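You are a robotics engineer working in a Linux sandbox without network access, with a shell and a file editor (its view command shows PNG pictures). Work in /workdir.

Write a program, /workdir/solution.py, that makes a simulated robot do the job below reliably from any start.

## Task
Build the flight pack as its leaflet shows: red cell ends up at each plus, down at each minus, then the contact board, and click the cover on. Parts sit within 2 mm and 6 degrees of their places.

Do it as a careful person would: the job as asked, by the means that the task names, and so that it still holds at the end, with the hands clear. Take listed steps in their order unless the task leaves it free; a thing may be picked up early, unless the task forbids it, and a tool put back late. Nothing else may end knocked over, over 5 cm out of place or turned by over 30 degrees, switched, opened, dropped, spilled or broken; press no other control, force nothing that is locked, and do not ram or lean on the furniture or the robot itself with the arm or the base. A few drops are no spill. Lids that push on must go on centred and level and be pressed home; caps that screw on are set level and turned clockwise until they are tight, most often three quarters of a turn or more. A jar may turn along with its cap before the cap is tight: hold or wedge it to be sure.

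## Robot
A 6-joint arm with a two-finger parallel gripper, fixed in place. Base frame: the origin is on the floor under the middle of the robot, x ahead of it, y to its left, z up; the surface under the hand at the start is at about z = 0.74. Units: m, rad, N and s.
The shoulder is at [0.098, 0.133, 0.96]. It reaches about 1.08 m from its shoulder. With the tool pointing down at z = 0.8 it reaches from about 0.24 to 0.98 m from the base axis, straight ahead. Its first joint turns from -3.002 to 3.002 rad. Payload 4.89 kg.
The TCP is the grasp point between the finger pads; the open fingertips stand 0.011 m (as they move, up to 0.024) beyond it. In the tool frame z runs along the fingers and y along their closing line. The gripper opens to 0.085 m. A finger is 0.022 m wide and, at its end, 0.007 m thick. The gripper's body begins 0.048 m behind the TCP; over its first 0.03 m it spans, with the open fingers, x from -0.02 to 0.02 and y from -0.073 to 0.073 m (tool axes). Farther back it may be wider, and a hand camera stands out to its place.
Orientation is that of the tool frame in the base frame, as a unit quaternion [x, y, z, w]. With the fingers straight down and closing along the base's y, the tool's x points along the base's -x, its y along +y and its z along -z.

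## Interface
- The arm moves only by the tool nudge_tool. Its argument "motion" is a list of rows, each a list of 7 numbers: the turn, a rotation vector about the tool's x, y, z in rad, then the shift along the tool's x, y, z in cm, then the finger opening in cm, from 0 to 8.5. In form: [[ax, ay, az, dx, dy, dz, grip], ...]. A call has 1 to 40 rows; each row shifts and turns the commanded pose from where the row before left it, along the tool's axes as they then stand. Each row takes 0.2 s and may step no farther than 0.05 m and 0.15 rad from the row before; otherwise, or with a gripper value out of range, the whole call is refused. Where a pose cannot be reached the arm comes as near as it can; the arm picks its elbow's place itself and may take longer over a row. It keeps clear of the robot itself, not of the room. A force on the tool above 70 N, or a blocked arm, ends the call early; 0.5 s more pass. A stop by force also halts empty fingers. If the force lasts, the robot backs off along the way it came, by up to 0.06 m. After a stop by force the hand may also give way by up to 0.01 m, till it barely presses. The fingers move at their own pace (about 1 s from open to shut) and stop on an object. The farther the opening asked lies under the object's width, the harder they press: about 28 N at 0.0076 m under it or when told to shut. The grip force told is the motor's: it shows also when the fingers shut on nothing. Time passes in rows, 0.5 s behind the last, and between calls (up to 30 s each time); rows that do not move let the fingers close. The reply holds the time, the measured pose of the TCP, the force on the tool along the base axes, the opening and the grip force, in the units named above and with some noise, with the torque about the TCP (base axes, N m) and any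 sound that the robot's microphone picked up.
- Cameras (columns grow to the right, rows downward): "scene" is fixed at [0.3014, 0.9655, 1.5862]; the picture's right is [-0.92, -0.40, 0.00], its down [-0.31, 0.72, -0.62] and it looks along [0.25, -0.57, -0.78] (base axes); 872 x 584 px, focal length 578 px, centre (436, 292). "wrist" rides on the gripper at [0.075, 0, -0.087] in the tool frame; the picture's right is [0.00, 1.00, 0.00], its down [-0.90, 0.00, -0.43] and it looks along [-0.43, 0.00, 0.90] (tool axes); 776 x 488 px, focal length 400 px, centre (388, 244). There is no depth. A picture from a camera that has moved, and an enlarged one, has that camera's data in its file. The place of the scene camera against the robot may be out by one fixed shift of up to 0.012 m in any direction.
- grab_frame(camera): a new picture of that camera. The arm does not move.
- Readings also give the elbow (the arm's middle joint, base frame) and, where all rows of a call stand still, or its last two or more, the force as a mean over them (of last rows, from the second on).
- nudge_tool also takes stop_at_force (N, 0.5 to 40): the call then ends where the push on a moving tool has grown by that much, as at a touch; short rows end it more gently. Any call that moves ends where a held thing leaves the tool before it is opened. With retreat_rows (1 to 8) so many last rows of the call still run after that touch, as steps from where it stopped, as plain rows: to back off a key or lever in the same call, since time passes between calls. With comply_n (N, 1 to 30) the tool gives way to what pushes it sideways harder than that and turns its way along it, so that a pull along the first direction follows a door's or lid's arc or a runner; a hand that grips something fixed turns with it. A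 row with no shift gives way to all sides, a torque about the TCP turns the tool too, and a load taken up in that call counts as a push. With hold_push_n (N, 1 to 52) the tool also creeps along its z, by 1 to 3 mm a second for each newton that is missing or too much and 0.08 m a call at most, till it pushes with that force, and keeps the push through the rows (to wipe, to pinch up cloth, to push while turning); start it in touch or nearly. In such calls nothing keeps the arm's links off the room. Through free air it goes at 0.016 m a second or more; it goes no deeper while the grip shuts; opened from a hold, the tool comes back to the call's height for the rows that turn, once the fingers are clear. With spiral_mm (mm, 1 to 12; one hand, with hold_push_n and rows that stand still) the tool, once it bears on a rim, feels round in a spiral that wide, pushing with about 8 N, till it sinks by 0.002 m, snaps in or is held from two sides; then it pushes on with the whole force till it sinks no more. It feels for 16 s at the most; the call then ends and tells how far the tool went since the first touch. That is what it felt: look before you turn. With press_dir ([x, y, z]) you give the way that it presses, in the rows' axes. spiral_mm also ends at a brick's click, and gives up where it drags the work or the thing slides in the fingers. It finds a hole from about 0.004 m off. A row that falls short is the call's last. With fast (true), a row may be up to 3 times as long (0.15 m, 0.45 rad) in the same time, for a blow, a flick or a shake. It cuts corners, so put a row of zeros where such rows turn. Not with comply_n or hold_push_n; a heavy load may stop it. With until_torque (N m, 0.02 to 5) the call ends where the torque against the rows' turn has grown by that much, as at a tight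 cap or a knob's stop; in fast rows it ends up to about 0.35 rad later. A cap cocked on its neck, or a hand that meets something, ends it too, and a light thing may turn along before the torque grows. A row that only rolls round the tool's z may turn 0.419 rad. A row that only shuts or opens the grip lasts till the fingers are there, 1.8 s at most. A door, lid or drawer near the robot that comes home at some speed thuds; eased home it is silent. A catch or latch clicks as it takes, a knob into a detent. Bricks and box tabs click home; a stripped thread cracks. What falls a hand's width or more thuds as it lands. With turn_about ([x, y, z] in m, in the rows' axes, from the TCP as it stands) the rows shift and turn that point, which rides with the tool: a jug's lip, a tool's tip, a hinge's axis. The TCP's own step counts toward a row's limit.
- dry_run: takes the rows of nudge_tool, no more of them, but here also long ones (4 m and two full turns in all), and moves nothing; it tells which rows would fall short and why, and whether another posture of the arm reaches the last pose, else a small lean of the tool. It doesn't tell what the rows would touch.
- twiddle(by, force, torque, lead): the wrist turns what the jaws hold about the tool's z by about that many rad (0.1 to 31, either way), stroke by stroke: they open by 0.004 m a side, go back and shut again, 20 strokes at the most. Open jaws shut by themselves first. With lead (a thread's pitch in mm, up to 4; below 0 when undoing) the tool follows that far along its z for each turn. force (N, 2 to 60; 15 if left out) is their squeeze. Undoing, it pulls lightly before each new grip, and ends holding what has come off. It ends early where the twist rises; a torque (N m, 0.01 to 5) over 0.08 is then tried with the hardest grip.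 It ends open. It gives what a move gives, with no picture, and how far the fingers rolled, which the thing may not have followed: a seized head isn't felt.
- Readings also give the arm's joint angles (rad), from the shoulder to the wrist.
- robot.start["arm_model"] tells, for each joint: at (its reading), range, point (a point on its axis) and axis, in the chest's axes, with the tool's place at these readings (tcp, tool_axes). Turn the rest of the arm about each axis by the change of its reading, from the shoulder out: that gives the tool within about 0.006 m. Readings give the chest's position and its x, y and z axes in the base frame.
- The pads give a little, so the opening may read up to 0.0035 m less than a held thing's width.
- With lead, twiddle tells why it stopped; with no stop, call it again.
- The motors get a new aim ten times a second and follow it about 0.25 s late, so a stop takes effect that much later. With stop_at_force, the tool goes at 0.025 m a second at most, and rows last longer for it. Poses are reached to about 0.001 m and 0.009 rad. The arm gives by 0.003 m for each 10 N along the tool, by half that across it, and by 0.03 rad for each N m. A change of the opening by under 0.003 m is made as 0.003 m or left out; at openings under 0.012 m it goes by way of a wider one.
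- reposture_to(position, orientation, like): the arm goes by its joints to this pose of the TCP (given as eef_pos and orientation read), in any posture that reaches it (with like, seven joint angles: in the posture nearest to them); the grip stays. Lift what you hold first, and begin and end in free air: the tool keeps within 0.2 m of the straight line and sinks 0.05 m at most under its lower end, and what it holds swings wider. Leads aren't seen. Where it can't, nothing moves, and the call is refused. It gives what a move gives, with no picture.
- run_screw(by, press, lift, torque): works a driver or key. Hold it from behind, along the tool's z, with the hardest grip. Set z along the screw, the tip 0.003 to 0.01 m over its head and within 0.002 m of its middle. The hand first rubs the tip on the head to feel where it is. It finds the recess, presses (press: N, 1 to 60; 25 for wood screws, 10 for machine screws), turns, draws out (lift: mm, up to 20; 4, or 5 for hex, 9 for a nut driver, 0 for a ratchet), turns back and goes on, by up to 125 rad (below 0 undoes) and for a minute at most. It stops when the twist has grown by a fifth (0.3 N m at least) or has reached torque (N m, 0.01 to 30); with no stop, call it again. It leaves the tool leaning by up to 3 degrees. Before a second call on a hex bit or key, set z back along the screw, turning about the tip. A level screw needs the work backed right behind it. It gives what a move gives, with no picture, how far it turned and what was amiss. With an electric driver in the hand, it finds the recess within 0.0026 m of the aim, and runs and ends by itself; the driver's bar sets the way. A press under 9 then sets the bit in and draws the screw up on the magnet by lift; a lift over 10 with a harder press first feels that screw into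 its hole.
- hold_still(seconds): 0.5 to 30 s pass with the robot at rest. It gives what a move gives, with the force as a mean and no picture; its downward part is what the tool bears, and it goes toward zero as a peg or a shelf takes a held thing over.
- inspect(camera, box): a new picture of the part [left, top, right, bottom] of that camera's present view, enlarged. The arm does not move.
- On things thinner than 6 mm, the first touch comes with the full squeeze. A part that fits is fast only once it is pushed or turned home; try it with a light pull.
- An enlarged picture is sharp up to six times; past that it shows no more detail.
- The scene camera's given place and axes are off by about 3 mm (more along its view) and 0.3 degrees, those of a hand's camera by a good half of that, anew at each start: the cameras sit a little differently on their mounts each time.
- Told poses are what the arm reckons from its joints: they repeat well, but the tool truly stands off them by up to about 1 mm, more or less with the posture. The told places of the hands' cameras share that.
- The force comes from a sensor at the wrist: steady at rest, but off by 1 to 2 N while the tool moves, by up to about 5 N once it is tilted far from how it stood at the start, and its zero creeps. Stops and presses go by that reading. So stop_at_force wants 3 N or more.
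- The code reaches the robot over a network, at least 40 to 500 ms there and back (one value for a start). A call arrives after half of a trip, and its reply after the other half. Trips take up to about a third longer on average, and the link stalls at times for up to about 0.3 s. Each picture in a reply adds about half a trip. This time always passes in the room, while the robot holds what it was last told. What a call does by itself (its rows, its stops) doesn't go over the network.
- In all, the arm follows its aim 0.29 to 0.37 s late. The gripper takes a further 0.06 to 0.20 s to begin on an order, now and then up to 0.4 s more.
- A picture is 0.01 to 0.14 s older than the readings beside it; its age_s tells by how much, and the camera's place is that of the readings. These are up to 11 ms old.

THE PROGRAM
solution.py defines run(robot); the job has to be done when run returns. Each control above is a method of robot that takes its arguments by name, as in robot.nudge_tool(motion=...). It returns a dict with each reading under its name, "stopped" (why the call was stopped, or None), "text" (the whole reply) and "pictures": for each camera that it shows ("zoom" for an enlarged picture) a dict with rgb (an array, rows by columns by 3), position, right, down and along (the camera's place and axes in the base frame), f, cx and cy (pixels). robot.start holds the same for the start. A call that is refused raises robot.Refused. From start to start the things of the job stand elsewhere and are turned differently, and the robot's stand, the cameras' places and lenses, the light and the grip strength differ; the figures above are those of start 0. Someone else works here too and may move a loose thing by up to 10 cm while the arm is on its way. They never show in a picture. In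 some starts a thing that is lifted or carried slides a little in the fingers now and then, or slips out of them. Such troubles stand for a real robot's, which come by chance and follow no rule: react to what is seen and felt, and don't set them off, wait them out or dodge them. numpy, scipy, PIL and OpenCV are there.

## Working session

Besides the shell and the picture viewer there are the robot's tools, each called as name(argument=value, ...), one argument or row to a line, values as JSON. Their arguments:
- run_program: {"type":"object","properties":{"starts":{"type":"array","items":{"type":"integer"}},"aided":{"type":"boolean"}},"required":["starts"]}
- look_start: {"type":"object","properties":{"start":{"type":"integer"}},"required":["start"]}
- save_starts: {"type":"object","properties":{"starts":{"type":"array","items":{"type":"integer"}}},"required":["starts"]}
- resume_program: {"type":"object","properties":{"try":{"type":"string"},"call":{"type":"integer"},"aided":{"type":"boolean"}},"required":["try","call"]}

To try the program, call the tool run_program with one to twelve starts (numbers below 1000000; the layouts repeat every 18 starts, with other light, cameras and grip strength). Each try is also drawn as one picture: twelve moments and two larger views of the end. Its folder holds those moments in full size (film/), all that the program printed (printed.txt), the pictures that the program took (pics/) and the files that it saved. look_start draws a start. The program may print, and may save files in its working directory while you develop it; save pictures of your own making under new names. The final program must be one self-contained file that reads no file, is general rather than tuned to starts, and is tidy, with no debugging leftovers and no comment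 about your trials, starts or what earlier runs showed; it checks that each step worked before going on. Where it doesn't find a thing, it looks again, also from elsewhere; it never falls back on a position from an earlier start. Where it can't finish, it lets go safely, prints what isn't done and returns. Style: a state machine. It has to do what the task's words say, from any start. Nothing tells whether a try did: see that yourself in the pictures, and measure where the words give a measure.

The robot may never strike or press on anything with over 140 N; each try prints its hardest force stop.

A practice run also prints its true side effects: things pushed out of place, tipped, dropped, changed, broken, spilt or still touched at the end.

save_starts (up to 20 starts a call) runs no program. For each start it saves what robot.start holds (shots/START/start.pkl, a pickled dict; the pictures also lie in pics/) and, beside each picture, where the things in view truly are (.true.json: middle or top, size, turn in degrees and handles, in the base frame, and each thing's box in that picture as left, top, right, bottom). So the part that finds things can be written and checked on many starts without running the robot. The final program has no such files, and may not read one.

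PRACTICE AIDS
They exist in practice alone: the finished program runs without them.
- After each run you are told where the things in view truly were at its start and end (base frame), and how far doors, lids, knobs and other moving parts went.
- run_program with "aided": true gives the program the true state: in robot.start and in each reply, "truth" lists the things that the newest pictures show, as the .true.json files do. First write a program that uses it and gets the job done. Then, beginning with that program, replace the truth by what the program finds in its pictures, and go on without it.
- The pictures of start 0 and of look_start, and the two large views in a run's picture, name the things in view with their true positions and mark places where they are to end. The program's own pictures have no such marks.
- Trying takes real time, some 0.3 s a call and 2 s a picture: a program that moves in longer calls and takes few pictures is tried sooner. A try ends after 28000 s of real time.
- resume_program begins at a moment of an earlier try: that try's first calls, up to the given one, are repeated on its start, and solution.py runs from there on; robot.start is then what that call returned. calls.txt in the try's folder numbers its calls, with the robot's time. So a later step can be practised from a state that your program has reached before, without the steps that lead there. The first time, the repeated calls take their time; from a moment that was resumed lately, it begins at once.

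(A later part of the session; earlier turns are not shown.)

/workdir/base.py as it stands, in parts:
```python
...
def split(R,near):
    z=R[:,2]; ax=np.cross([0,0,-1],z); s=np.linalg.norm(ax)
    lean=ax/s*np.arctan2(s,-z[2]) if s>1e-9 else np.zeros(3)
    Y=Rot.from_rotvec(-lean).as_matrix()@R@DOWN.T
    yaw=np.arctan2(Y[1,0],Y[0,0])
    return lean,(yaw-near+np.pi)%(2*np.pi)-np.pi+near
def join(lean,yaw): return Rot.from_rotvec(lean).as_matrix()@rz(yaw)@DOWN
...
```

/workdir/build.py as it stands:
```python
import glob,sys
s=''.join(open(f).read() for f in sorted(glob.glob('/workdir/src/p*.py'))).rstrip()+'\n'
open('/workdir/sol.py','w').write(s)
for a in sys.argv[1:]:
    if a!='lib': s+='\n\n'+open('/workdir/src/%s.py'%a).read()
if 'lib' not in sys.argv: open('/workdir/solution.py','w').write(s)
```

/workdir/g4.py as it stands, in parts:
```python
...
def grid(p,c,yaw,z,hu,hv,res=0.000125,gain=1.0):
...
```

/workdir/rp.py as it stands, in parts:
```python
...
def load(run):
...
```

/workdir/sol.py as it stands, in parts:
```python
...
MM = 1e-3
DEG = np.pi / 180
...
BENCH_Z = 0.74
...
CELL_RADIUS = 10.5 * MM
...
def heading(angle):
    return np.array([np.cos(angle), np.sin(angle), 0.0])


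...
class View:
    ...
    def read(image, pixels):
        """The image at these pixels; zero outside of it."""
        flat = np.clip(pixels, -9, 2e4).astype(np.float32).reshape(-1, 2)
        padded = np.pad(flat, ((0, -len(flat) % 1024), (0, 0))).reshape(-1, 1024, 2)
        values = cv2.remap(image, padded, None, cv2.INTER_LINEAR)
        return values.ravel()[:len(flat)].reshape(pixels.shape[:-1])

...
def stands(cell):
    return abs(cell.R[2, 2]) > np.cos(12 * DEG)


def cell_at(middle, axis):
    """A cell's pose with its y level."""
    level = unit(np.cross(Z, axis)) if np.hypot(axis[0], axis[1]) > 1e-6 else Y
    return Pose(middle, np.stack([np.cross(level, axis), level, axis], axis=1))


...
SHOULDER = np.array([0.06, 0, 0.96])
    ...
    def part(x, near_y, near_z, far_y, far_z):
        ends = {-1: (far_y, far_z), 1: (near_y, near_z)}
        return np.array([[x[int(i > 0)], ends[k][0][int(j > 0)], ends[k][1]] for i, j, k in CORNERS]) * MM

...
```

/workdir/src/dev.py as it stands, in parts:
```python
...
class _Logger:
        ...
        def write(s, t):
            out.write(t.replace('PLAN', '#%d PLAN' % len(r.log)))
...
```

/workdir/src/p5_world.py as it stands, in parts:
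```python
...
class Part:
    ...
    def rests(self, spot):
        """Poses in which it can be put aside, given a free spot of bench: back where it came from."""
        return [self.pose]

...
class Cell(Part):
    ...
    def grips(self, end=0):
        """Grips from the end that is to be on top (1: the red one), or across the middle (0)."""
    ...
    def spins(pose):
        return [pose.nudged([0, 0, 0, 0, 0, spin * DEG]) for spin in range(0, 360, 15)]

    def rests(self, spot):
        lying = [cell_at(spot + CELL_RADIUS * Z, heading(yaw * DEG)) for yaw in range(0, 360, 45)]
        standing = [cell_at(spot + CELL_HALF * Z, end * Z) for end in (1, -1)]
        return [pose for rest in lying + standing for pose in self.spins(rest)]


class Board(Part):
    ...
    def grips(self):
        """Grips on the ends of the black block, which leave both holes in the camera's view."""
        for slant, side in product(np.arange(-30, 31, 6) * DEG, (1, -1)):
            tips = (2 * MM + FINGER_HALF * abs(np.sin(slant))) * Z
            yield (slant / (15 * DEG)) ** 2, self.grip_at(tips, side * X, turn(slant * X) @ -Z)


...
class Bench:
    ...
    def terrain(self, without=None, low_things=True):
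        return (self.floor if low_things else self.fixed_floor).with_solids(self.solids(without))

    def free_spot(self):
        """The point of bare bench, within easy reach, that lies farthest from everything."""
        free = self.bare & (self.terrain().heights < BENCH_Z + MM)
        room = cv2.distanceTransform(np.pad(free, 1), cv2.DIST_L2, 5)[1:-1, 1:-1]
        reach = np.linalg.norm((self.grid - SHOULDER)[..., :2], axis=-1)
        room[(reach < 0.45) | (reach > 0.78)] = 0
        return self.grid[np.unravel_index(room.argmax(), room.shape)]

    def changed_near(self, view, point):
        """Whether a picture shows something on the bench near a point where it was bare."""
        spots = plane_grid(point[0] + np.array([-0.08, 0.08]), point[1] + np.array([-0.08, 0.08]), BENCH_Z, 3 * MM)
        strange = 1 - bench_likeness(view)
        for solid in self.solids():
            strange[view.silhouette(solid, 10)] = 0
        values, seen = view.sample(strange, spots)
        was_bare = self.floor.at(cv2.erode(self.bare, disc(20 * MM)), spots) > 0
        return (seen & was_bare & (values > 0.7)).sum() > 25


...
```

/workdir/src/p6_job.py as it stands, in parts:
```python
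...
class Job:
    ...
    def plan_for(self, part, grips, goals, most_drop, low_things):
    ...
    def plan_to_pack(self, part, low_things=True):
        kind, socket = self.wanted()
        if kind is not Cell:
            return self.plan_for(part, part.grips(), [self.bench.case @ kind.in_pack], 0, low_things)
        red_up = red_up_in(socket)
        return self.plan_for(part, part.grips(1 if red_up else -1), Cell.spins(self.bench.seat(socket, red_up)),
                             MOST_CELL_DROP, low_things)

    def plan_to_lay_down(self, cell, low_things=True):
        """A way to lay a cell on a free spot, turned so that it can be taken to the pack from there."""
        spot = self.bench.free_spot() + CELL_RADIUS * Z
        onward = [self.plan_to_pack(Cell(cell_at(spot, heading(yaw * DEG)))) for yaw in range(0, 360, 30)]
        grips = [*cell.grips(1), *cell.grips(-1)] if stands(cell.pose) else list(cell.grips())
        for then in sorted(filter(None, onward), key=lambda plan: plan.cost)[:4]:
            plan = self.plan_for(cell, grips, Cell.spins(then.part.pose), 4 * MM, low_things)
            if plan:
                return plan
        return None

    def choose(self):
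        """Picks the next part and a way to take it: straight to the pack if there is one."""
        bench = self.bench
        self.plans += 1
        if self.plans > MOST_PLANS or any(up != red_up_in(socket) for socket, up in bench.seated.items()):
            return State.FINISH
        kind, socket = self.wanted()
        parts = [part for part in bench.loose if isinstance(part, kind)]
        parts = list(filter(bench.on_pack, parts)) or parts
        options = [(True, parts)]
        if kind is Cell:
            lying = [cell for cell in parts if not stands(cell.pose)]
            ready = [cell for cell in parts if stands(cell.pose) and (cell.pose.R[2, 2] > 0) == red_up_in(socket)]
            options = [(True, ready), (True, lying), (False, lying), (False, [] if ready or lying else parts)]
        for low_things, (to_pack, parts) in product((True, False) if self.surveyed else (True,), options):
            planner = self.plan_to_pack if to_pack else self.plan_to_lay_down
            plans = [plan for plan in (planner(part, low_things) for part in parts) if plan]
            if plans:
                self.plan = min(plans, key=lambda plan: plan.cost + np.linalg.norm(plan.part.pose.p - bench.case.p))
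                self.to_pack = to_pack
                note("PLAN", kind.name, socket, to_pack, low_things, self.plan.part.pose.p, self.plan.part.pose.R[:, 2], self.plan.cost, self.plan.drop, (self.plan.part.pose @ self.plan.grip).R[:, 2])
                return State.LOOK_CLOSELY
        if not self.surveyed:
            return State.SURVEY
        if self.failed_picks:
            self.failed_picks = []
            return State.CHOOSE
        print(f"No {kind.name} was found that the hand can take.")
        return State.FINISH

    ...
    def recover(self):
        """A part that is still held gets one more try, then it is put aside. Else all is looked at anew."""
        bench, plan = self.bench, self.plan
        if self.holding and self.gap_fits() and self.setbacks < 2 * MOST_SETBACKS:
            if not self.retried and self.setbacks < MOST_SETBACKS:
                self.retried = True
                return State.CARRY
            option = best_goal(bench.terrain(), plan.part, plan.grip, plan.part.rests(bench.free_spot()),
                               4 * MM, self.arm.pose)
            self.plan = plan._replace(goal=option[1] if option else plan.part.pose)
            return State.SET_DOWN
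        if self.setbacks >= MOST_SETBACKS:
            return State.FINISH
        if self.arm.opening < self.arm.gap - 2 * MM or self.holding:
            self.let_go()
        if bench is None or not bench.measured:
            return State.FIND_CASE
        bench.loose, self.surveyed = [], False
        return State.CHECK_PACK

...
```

run_program(
  starts=[5,7,6,16,17,10],
  aided=true,
)

```text
start 5: the program ran to its end; ended at 475 s after 231 calls; force stops 0; side effects: none; picture: runs/016_start5/film.png
truly, at the start (base frame, m): purple lithium cell middle [0.523, 0.741, 0.75], turned -159.0 degrees; purple lithium cell middle [0.5, 0.193, 0.775], turned 98.0 degrees; purple lithium cell middle [0.53, 0.624, 0.781], turned -19.0 degrees; purple lithium cell middle [0.513, 0.573, 0.781], turned -19.0 degrees; purple lithium cell middle [0.544, 0.756, 0.775], turned 3.0 degrees; purple lithium cell middle [0.66, 0.717, 0.775], turned -172.0 degrees; purple lithium cell middle [0.56, 0.251, 0.781], turned 0.0 degrees; purple lithium cell middle [0.614, 0.251, 0.781], turned 0.0 degrees; purple lithium cell middle [0.679, 0.591, 0.775], turned -23.0 degrees; purple lithium cell middle [0.67, 0.155, 0.775], turned 2.0 degrees; purple lithium cell middle [0.56, 0.143, 0.781], turned 0.0 degrees; purple lithium cell middle [0.614, 0.143, 0.781], turned 0.0 degrees; green contact board middle [0.772, 0.581, 0.764], turned 81.0 degrees; pack cover middle [0.749, 0.366, 0.767], turned 75.0 degrees; green cell stand middle [0.587, 0.197, 0.752], turned -90.0 degrees; green signal lead middle [0.702, 0.04, 0.743]
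truly, at the end (base frame, m): pack cover middle [0.648, 0.41, 0.807], turned -90.0 degrees; cell case middle [0.648, 0.41, 0.782], turned -90.0 degrees; contact board rest middle [0.75, 0.57, 0.748], turned -95.0 degrees; green cell stand middle [0.587, 0.197, 0.752], turned -90.0 degrees; white cell stand middle [0.556, 0.616, 0.752], turned -109.0 degrees; flight pack leaflet middle [0.981, 0.422, 0.873], turned -82.0 degrees; green signal plug middle [0.811, 0.062, 0.746], turned -90.0 degrees; green signal lead middle [0.702, 0.04, 0.743]
   [227 nudge_tool] None | snap
The pack is built.

start 7: the program ran to its end; ended at 673 s after 323 calls; force stops 0; side effects: none; picture: runs/016_start7/film.png
truly, at the start (base frame, m): purple lithium cell middle [0.658, 0.644, 0.751], turned -71.0 degrees; purple lithium cell middle [0.558, 0.034, 0.775], turned 125.0 degrees; purple lithium cell middle [0.47, 0.562, 0.781], turned 10.0 degrees; purple lithium cell middle [0.48, 0.508, 0.781], turned 10.0 degrees; purple lithium cell middle [0.644, 0.609, 0.775], turned 3.0 degrees; purple lithium cell middle [0.573, 0.626, 0.75], turned -89.0 degrees; purple lithium cell middle [0.469, 0.275, 0.781], turned 2.0 degrees; purple lithium cell middle [0.523, 0.277, 0.781], turned 2.0 degrees; purple lithium cell middle [0.601, 0.52, 0.775], turned 148.0 degrees; purple lithium cell middle [0.525, 0.223, 0.781], turned 2.0 degrees; purple lithium cell middle [0.473, 0.167, 0.781], turned 2.0 degrees; purple lithium cell middle [0.527, 0.169, 0.781], turned 2.0 degrees; green contact board middle [0.707, 0.438, 0.764], turned 84.0 degrees; pack cover middle [0.697, 0.202, 0.767], turned -87.0 degrees
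truly, at the end (base frame, m): pack cover middle [0.597, 0.36, 0.807], turned -90.0 degrees; cell case middle [0.597, 0.36, 0.782], turned -90.0 degrees; contact board rest middle [0.678, 0.482, 0.748], turned -88.0 degrees; green cell stand middle [0.498, 0.222, 0.752], turned -88.0 degrees; flight pack leaflet middle [0.881, 0.471, 0.873], turned -91.0 degrees; white cell stand middle [0.497, 0.566, 0.752], turned -80.0 degrees; green signal lead middle [0.652, -0.01, 0.743]; green signal plug middle [0.761, 0.012, 0.746], turned -90.0 degrees
GRASP: the cell is not in the fingers
   [267 nudge_tool] stopped in row 8: the held thing left the tool; the commanded pose is now the measured one | None
CARRY: the contact board is not in the fingers
   [319 nudge_tool] None | snap
The pack is built.

start 6: the program ran to its end; ended at 445 s after 221 calls; force stops 0; side effects: none; picture: runs/016_start6/film.png
truly, at the start (base frame, m): purple lithium cell middle [0.589, 0.704, 0.775], turned 96.0 degrees; purple lithium cell middle [0.499, 0.323, 0.775], turned 95.0 degrees; purple lithium cell middle [0.501, 0.511, 0.781], turned -7.0 degrees; purple lithium cell middle [0.494, 0.457, 0.781], turned -7.0 degrees; purple lithium cell middle [0.768, 0.674, 0.775], turned -35.0 degrees; purple lithium cell middle [0.622, 0.648, 0.775], turned 28.0 degrees; purple lithium cell middle [0.55, 0.225, 0.781], turned 3.0 degrees; purple lithium cell middle [0.604, 0.228, 0.781], turned 3.0 degrees; purple lithium cell middle [0.617, 0.588, 0.775], turned -158.0 degrees; purple lithium cell middle [0.705, 0.14, 0.775], turned 11.0 degrees; purple lithium cell middle [0.555, 0.117, 0.781], turned 3.0 degrees; purple lithium cell middle [0.609, 0.12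, 0.781], turned 3.0 degrees; green contact board middle [0.811, 0.492, 0.761], turned -91.0 degrees; pack cover middle [0.782, 0.288, 0.767], turned -79.0 degrees
truly, at the end (base frame, m): pack cover middle [0.647, 0.411, 0.807], turned -90.0 degrees; cell case middle [0.647, 0.411, 0.782], turned -90.0 degrees; contact board rest middle [0.77, 0.502, 0.748], turned -79.0 degrees; white cell stand middle [0.527, 0.507, 0.752], turned -97.0 degrees; green cell stand middle [0.579, 0.173, 0.752], turned -87.0 degrees; flight pack leaflet middle [0.993, 0.449, 0.873], turned -79.0 degrees; green signal plug middle [0.811, 0.062, 0.746], turned -90.0 degrees; green signal lead middle [0.702, 0.04, 0.743]
   [217 nudge_tool] None | snap
The pack is built.

start 16: the program ran to its end; ended at 639 s after 274 calls; force stops 0; side effects: none; picture: runs/016_start16/film.png
truly, at the start (base frame, m): purple lithium cell middle [0.532, 0.726, 0.781], turned 3.0 degrees; purple lithium cell middle [0.498, 0.299, 0.775], turned -178.0 degrees; purple lithium cell middle [0.535, 0.672, 0.781], turned 3.0 degrees; purple lithium cell middle [0.538, 0.618, 0.781], turned 3.0 degrees; purple lithium cell middle [0.701, 0.663, 0.764], turned 64.0 degrees; purple lithium cell middle [0.651, 0.693, 0.751], turned 119.0 degrees; purple lithium cell middle [0.56, 0.301, 0.781], turned 0.0 degrees; purple lithium cell middle [0.614, 0.301, 0.781], turned 0.0 degrees; purple lithium cell middle [0.594, 0.509, 0.775], turned 81.0 degrees; purple lithium cell middle [0.662, 0.279, 0.775], turned 110.0 degrees; purple lithium cell middle [0.56, 0.193, 0.781], turned 0.0 degrees; purple lithium cell middle [0.614, 0.193, 0.781], turned 0.0 degrees; green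 contact board middle [0.732, 0.599, 0.764], turned 84.0 degrees; pack cover middle [0.744, 0.329, 0.767], turned -100.0 degrees; green cell stand middle [0.587, 0.247, 0.752], turned -90.0 degrees; cell case middle [0.647, 0.46, 0.782], turned -90.0 degrees
truly, at the end (base frame, m): pack cover middle [0.648, 0.46, 0.807], turned -90.0 degrees; cell case middle [0.648, 0.46, 0.782], turned -90.0 degrees; contact board rest middle [0.751, 0.624, 0.748], turned -89.0 degrees; flight pack leaflet middle [0.935, 0.49, 0.873], turned -100.0 degrees; green cell stand middle [0.587, 0.247, 0.752], turned -90.0 degrees; white cell stand middle [0.562, 0.674, 0.752], turned -87.0 degrees; green signal plug middle [0.811, 0.112, 0.746], turned -90.0 degrees; green signal lead middle [0.702, 0.09, 0.743]
   [172 nudge_tool] stopped in row 5: the held thing left the tool; the commanded pose is now the measured one | None
SET_DOWN: the cell is not in the fingers
   [270 nudge_tool] None | snap
The pack is built.

start 17: the program ran to its end; ended at 507 s after 247 calls; force stops 0; side effects: none; picture: runs/016_start17/film.png
truly, at the start (base frame, m): purple lithium cell middle [0.509, 0.601, 0.775], turned -167.0 degrees; purple lithium cell middle [0.54, 0.21, 0.775], turned 28.0 degrees; purple lithium cell middle [0.606, 0.717, 0.781], turned -5.0 degrees; purple lithium cell middle [0.601, 0.663, 0.781], turned -5.0 degrees; purple lithium cell middle [0.664, 0.767, 0.781], turned -5.0 degrees; purple lithium cell middle [0.678, 0.677, 0.781], turned 61.0 degrees; purple lithium cell middle [0.602, 0.304, 0.781], turned 2.0 degrees; purple lithium cell middle [0.656, 0.306, 0.781], turned 2.0 degrees; purple lithium cell middle [0.543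, 0.452, 0.775], turned 107.0 degrees; purple lithium cell middle [0.658, 0.252, 0.781], turned 2.0 degrees; purple lithium cell middle [0.607, 0.196, 0.781], turned 2.0 degrees; purple lithium cell middle [0.66, 0.198, 0.781], turned 2.0 degrees; green contact board middle [0.82, 0.622, 0.748], turned 105.0 degrees; pack cover middle [0.805, 0.347, 0.767], turned -79.0 degrees
truly, at the end (base frame, m): pack cover middle [0.648, 0.46, 0.807], turned -90.0 degrees; cell case middle [0.648, 0.46, 0.782], turned -90.0 degrees; contact board rest middle [0.77, 0.578, 0.748], turned -72.0 degrees; green cell stand middle [0.631, 0.251, 0.752], turned -88.0 degrees; flight pack leaflet middle [0.983, 0.453, 0.873], turned -93.0 degrees; white cell stand middle [0.632, 0.715, 0.752], turned -95.0 degrees; green signal plug middle [0.811, 0.112, 0.746], turned -90.0 degrees; green signal lead middle [0.702, 0.09, 0.743]
   [178 nudge_tool] stopped in row 4: the held thing left the tool; the commanded pose is now the measured one | None
CARRY: the cell is not in the fingers
   [243 nudge_tool] None | snap
The pack is built.

start 10: the program ran to its end; ended at 584 s after 266 calls; force stops 0; side effects: none; picture: runs/016_start10/film.png
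truly, at the start (base frame, m): purple lithium cell middle [0.627, 0.516, 0.775], turned -30.0 degrees; purple lithium cell middle [0.51, 0.064, 0.781], turned -4.0 degrees; purple lithium cell middle [0.51, 0.504, 0.781], turned -3.0 degrees; purple lithium cell middle [0.508, 0.45, 0.781], turned -3.0 degrees; purple lithium cell middle [0.717, 0.621, 0.775], turned 144.0 degrees; purple lithium cell middle [0.685, 0.446, 0.775], turned -154.0 degrees; purple lithium cell middle [0.514, 0.118, 0.781], turned -4.0 degrees; purple lithium cell middle [0.568, 0.115, 0.781], turned -4.0 degrees; purple lithium cell middle [0.621, 0.458, 0.75], turned -94.0 degrees; purple lithium cell middle [0.569, 0.188, 0.775], turned -35.0 degrees; purple lithium cell middle [0.507, 0.01, 0.781], turned -4.0 degrees; purple lithium cell middle [0.561, 0.007, 0.781], turned -4.0 degrees; green contact board middle [0.786, 0.447, 0.764], turned -82.0 degrees; pack cover middle [0.738, 0.208, 0.767], turned 79.0 degrees; cell case middle [0.647, 0.31, 0.782], turned -90.0 degrees; white cell stand middle [0.537, 0.503, 0.752], turned -93.0 degrees
truly, at the end (base frame, m): pack cover middle [0.648, 0.309, 0.807], turned -90.0 degrees; cell case middle [0.648, 0.309, 0.782], turned -90.0 degrees; contact board rest middle [0.786, 0.447, 0.748], turned -82.0 degrees; white cell stand middle [0.537, 0.503, 0.752], turned -93.0 degrees; flight pack leaflet middle [0.969, 0.198, 0.873], turned -85.0 degrees; green cell stand middle [0.537, 0.063, 0.752], turned -94.0 degrees; green signal plug middle [0.811, -0.038, 0.746], turned -90.0 degrees; green signal lead middle [0.702, -0.06, 0.743]
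LOOK_CLOSELY: something has come to stand near the cell
LOOK_CLOSELY: something has come to stand near the contact board
   [262 nudge_tool] None | snap
The pack is built.
```

```bash
cd /workdir; cat > chk.py <<'EOF'
"""verify aided runs against logged truth; summarise notes"""
import sys,pickle,glob,re,numpy as np
for d in sorted(sum([glob.glob('runs/%s*'%a) for a in sys.argv[1:]],[])):
    log=pickle.load(open(d+'/log.pkl','rb'))
    cells=board=cover=case=None
    for n,k,rep in log:
        t=rep.get('truth')
        if not t or not rep['pictures']: continue
        cs=[x for x in t if x['name']=='cell case']
        if not cs: continue
        c=np.array(cs[0]['centre'])
        inn=[x for x in t if 'lithium' in x['name'] and abs(x['centre'][0]-c[0])<.016 and abs(x['centre'][1]-c[1])<.065 and abs(x['centre'][2]-.779)<.0015]
        if len(inn)==12: cells=''.join('+' if x['tilt']<90 else '-' for x in sorted(inn,key=lambda x:-x['centre'][1]))
        for x in t:
            if x['name']=='green contact board' and np.linalg.norm((np.array(x['centre'])-c)[:2])<.02: board=(np.round((np.array(x['centre'])-c)*1000).tolist(),x['yaw'],x.get('tilt'))
            if x['name']=='pack cover': cover=(np.round((np.array(x['centre'])-c)*1000).tolist(),x['yaw'],x.get('tilt'))
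    notes=open(d+'/notes.txt').read()
    errs=[np.array(m.split(),float) for m in re.findall(r'<err \[([^\]]*)\]',notes)]
    held=[float(m) for m in re.findall(r'held ([\d.]+)',notes)]; close=[float(m) for m in re.findall(r'close ([\d.]+)',notes)]
    print(d[5:],cells,board,cover,'maxerr',np.abs(errs).max(0) if errs else None,'held',min(held,default=0),'close',min(close,default=0),'spir',notes.count('SPIRAL'),'surveys',notes.count('survey'),notes.strip().split('\n')[-1][:20])
EOF
python3 chk.py 016
```

```text
016_start10 ++--++--++-- ([0.0, 0.0, 40.0], -90.0, 0) ([0.0, 0.0, 25.0], -90.0, 0) maxerr [0.9 1.4 2.5] held 0.656 close 0.646 spir 0 surveys 3 The pack is built.
016_start16 ++--++--++-- ([0.0, 0.0, 40.0], -90.0, 0) ([0.0, 0.0, 25.0], -90.0, 0) maxerr [2.  0.8 2.3] held 0.583 close 0.604 spir 0 surveys 2 The pack is built.
016_start17 ++--++--++-- ([0.0, 0.0, 40.0], -90.0, 0) ([0.0, 0.0, 25.0], -90.0, 0) maxerr [1.8 0.9 2.6] held 0.578 close 0.688 spir 0 surveys 2 The pack is built.
016_start5 ++--++--++-- ([0.0, -1.0, 40.0], -90.0, 0) ([0.0, 0.0, 25.0], -90.0, 0) maxerr [0.8 1.1 2.1] held 0.698 close 0.667 spir 0 surveys 1 The pack is built.
016_start6 ++--++--++-- ([0.0, -1.0, 40.0], -90.0, 0) ([0.0, 0.0, 25.0], -90.0, 0) maxerr [2.  1.7 1.9] held 0.556 close 0.688 spir 0 surveys 1 The pack is built.
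016_start7 ++--++--++-- ([0.0, -1.0, 40.0], -90.0, 0) ([0.0, 0.0, 25.0], -90.0, 0) maxerr [1.  1.  2.6] held 0.528 close 0.688 spir 0 surveys 4 The pack is built.
```

```bash
cd /workdir && tail -n +17 runs/016_start7/notes.txt | grep -v '^case' | cut -c1-210
```

```text
<err [-0.  -0.   0.8] tilt 179.6 180>   held 0.781 [ 0.022  0.095 -0.624] [-0.329 -0.165 -0.   ] hover [ 0.1 -0.3 49.4] lowered 23.1 23.2 [-0.5 -0.2 -0.5]
#81 PLAN cell 4 True True [0.643 0.61  0.775] [0. 0. 1.] 0.0 0.0 [ 0.  0. -1.]
  close 0.864 [ 0.298 -0.395  0.057] <err [-0.4  0.1  0.3] tilt 0.0 0> grip 20.9 [-0.1 -0.2  0.7]
<err [-0.7 -0.7  0.3] tilt 0.2 0>   held 1.0 [-0.434 -0.053  0.031] [ 0.033 -0.166  0.   ] hover [-0.4  0.2 50. ] lowered 0.75 1.0 [-0.3 -0.4 -0.2]
#94 PLAN cell 5 True True [0.557 0.034 0.775] [0. 0. 1.] 0.316 0.021 [ 0.  0. -1.]
  close 0.932 [0.629 0.028 0.002] <err [-0.2  0.1 -0.5] tilt 0.0 0> grip 20.5 [-0.4  0.5  0.4]
<err [-0.  -0.3 -0.1] tilt 0.4 1>   held 0.833 [ 0.1 -0.3 -2. ] [-0.473 -0.091 -0.   ] hover [ 0.2 -0.5 49.4] lowered 21.6 20.9 [-0.1 -0.4  0.1]
#108 PLAN cell 6 True True [0.479 0.509 0.783] [-0. -0. -1.] 0.0 0.0 [ 0.  0. -1.]
  close 0.833 [ 0.081 -0.76  -0.082] <err [-0.8  0.   1.6] tilt 180.0 180> grip 20.9 [-1.2  0.2  0.3]
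<err [-0.5 -0.9  0.4] tilt 179.6 180>   held 0.765 [-0.199  0.072  0.647] [-0.295 -0.178 -0.   ] hover [-0.4 -0.2 50.3] lowered 1.8 1.0 [-0.2 -0.6 -0.4]
#121 PLAN cell 7 True True [0.526 0.169 0.782] [-0. -0. -1.] 0.316 0.021 [ 0.  0. -1.]
  close 0.75 [ 0.283 -0.868 -0.15 ] <err [-0.7 -0.4  0.6] tilt 180.0 180> grip 20.9 [-0.4 -0.4  0.7]
<err [-0.2 -1.   1. ] tilt 179.3 179>   held 0.844 [-0.719  0.084 -0.475] [-0.333  0.563  0.   ] hover [ 0.2 -0.  49.7] lowered 23.6 23.3 [-0.7 -0.4 -0.3]
#134 PLAN cell 8 False True [0.573 0.626 0.75 ] [ 1.     0.021 -0.   ] 0.238 0.0 [-0. -0. -1.]
  close 0.76 [-0.261 -0.509  0.   ] <err [-0.7 -0.5  0.5] tilt 90.0 90> grip 20.5 [-0.6 -0.1  0.7]
<err [ 0.2  0.9 -0.1] tilt 89.0 90>   held 0.868 [-0.095  0.041  0.167] [-0.106 -0.944 -0.   ] set down 0.588 [-0.1 -0.4  0.2]
#146 PLAN cell 8 True True [0.835 0.084 0.75 ] [-0.5   -0.866  0.   ] 3.8 0.009 [ 0.354  0.612 -0.707]
  close 0.76 [ 0.2 -1.5  0. ] <err [-0.2 -0.7  0.5] tilt 90.0 90> grip 10.4 [-0.9 -1.3  1.3]
GRASP: the cell is not in the fingers
survey 5 3 True True
#171 PLAN cell 8 False True [0.656 0.644 0.75 ] [0.943 0.332 0.   ] 0.28 0.0 [-0. -0. -1.]
  close 0.75 [ 1.1 -0.2  0. ] <err [-0.6 -0.4 -0.5] tilt 90.0 90> grip 20.5 [-0.5 -0.2  0.7]
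<err [ 0.4  0.  -0.2] tilt 89.7 90>   held 0.925 [ 1.  -0.3  1.2] [ 0.075 -0.377  0.   ] set down -0.908 [-0.4 -0.4 -0.3]
#183 PLAN cell 8 True True [0.507 0.057 0.75 ] [0.866 0.5   0.   ] 3.7 0.009 [-0.612 -0.354 -0.707]
  close 0.692 [-0.266  0.26   0.   ] <err [-0.1  0.4  0.5] tilt 90.0 90> grip 20.5 [-0.5  0.2 -0.3]
<err [-0.3 -0.5 -0.2] tilt 0.7 0>   held 0.528 [-0.02  -0.318 -0.672] [-0.341 -0.554 -0.   ] hover [ 0.3 -0.4 50.8] lowered 4.6 4.8 [-0.5 -1.1  0.6]
survey 3 1 True True
#215 PLAN cell 9 True False [0.88  0.123 0.75 ] [-0.514 -0.858  0.   ] 3.9 0.013 [ 0.364  0.606 -0.707]
  close 0.76 [0.068 0.874 0.   ] <err [-0.3  0.  -0.5] tilt 90.0 90> grip 20.9 [-1.1 -1.7  2.1]
<err [-1.  -0.2  0.1] tilt 1.2 1>   held 0.714 [ 0.606 -0.572  0.175] [-0.5 -1.1 -0. ] hover [-0.5  0.3 49.4] lowered 15.8 15.7 [-1.  -0.9  0.2]
#231 PLAN cell 10 True True [0.472 0.167 0.782] [-0. -0. -1.] 0.0 0.0 [ 0.  0. -1.]
  close 0.688 [ 0.341 -0.162 -0.099] <err [-0.5  0.1  0.4] tilt 180.0 180> grip 20.9 [-0.7 -0.8  0.7]
<err [-0.5  0.   0.2] tilt 179.8 180>   held 0.765 [-0.017  0.103 -0.145] [-0.149  0.137  0.   ] hover [-0.  -0.4 50.7] lowered 0.696 1.0 [-0.5 -0.6  1.2]
#245 PLAN cell 11 True True [0.47  0.562 0.783] [-0. -0. -1.] 0.316 0.021 [ 0.  0. -1.]
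  close 0.771 [-0.113 -0.717 -0.046] <err [-0.2 -0.6  1.7] tilt 180.0 180> grip 20.9 [-0.1 -0.4  0.7]
<err [ 0.1 -0.2  0.9] tilt 179.8 180>   held 0.706 [-0.4 -0.   1. ] [ 0.007  0.128 -0.   ] hover [-0.3  0.2 50.4] lowered 21.0 21.2 [-0.2 -0.9 -0.2]
#260 PLAN contact board None True True [0.706 0.439 0.758] [0.001 0.002 1.   ] 0.382 0.0 [-0.001 -0.002 -1.   ]
  close 0.93 [ 0.021 -0.526  0.032] <err [-0.5 -0.  -2.4] tilt 1.1 0> grip 50.0 [-0.7 -1.5  1.5]

   [267 nudge_tool] stopped in row 8: the held thing left the tool; the commanded pose is now the measured one | None
CARRY: the contact board is not in the fingers
survey 0 0 True True
#287 PLAN contact board None True True [0.735 0.429 0.745] [ 0.161 -0.005  0.987] 0.398 0.0 [-0.161  0.005 -0.987]
  close 0.885 [-0.118 -0.281  0.882] <err [-0.5  0.3 -2.6] tilt 9.1 9> grip 50.0 [-0.9 -0.1  1. ]
<err [-0.8  0.2 -1.8] tilt 2.1 2>   held 0.76 [ 0.  -0.5 -4. ] [-2.1 -0.1  0.1] hover [-0.2 -0.4 14.5] lowered -0.039 -3.0 [-0.8 -0.4  0.8]
contact board 0.9 [ 0.857  0.406 -0.216] [0.917 0.082 0.276]
#302 PLAN cover None True True [0.697 0.202 0.793] [ 0.018 -0.001  1.   ] 0.005 0.0 [-0.018  0.001 -1.   ]
  close 0.977 [-0.3 -0.   1. ] <err [-0.5  0.3  0. ] tilt 0.5 0> grip 58.0 [-0.6 -0.5  1.1]
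<err [-0.  -0.4  0.4] tilt 0.4 1>   held 0.929 [-0.424 -0.414  0.644] [-0.008 -0.384 -0.006] hover [-0.2 -0.3 46.5] lowered 2.5 -3.0 [-0.2  0.   1.3]
cover 0.986 [0.3 0.  1.8] [-0.552  0.03  -0.066]

   [319 nudge_tool] None | snap
pressed -0.956 [-6.7 -2.5 39.2] snap
cover 0.993 [-0.282  0.733  0.488] [-0.432  0.045 -0.073]
The pack is built.
```

```bash
cd /workdir && grep -B2 -A2 "come to stand" runs/016_start10/notes.txt | cut -c1-200; python3 - <<'EOF'
p='src/p5_world.py'; s=open(p).read()
old=s[s.index("    def free_spot(self):"):s.index("    def changed_near")]
new='''    def free_spots(self):
        """Points of bare bench within easy reach, the roomiest first."""
        free = self.bare & (self.terrain().heights < BENCH_Z + MM)
        room = cv2.distanceTransform(np.pad(free, 1), cv2.DIST_L2, 5)[1:-1, 1:-1] * MM
        reach = np.linalg.norm((self.grid - SHOULDER)[..., :2], axis=-1)
        room -= np.maximum(reach - 0.72, 0) / 2 + np.maximum(0.48 - reach, 0)
        for _ in range(4):
            spot = self.grid[np.unravel_index(room.argmax(), room.shape)]
            room[np.linalg.norm(self.grid - spot, axis=-1) < 0.08] = -1
            yield spot

'''
s=s.replace(old,new); open(p,'w').write(s)
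p='src/p6_job.py'; s=open(p).read()
old=s[s.index("        spot = self.bench.free_spot() + CELL_RADIUS * Z"):s.index("    def choose(self):")]
new='''        grips = [*cell.grips(1), *cell.grips(-1)] if stands(cell.pose) else list(cell.grips())
        for spot in self.bench.free_spots():
            onward = [self.plan_to_pack(Cell(cell_at(spot + CELL_RADIUS * Z, heading(yaw * DEG))))
                      for yaw in range(0, 360, 30)]
            for then in sorted(filter(None, onward), key=lambda plan: plan.cost)[:4]:
                plan = self.plan_for(cell, grips, Cell.spins(then.part.pose), 4 * MM, low_things)
                if plan:
                    return plan
        return None

'''
s=s.replace(old,new).replace("plan.part.rests(bench.free_spot())","plan.part.rests(next(bench.free_spots()))")
open(p,'w').write(s)
EOF
python3 build.py dev
```

```text
survey 12 1 True True
#25 PLAN cell 0 True True [0.685 0.446 0.775] [0. 0. 1.] 0.0 0.0 [ 0.  0. -1.]
  close 0.841 [ 0.035  0.169 -0.011] LOOK_CLOSELY: something has come to stand near the cell
case [647.3 309.6] 0
survey 12 1 True True
--
case [647.6 309.1] 12
#207 PLAN contact board None True True [0.787 0.447 0.758] [0.009 0.005 1.   ] 0.379 0.0 [-0.009 -0.005 -1.   ]
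  close 0.914 [-0.166  0.37  -0.18 ] LOOK_CLOSELY: something has come to stand near the contact board
case [647.6 309.1] 12
survey 0 0 True True
```

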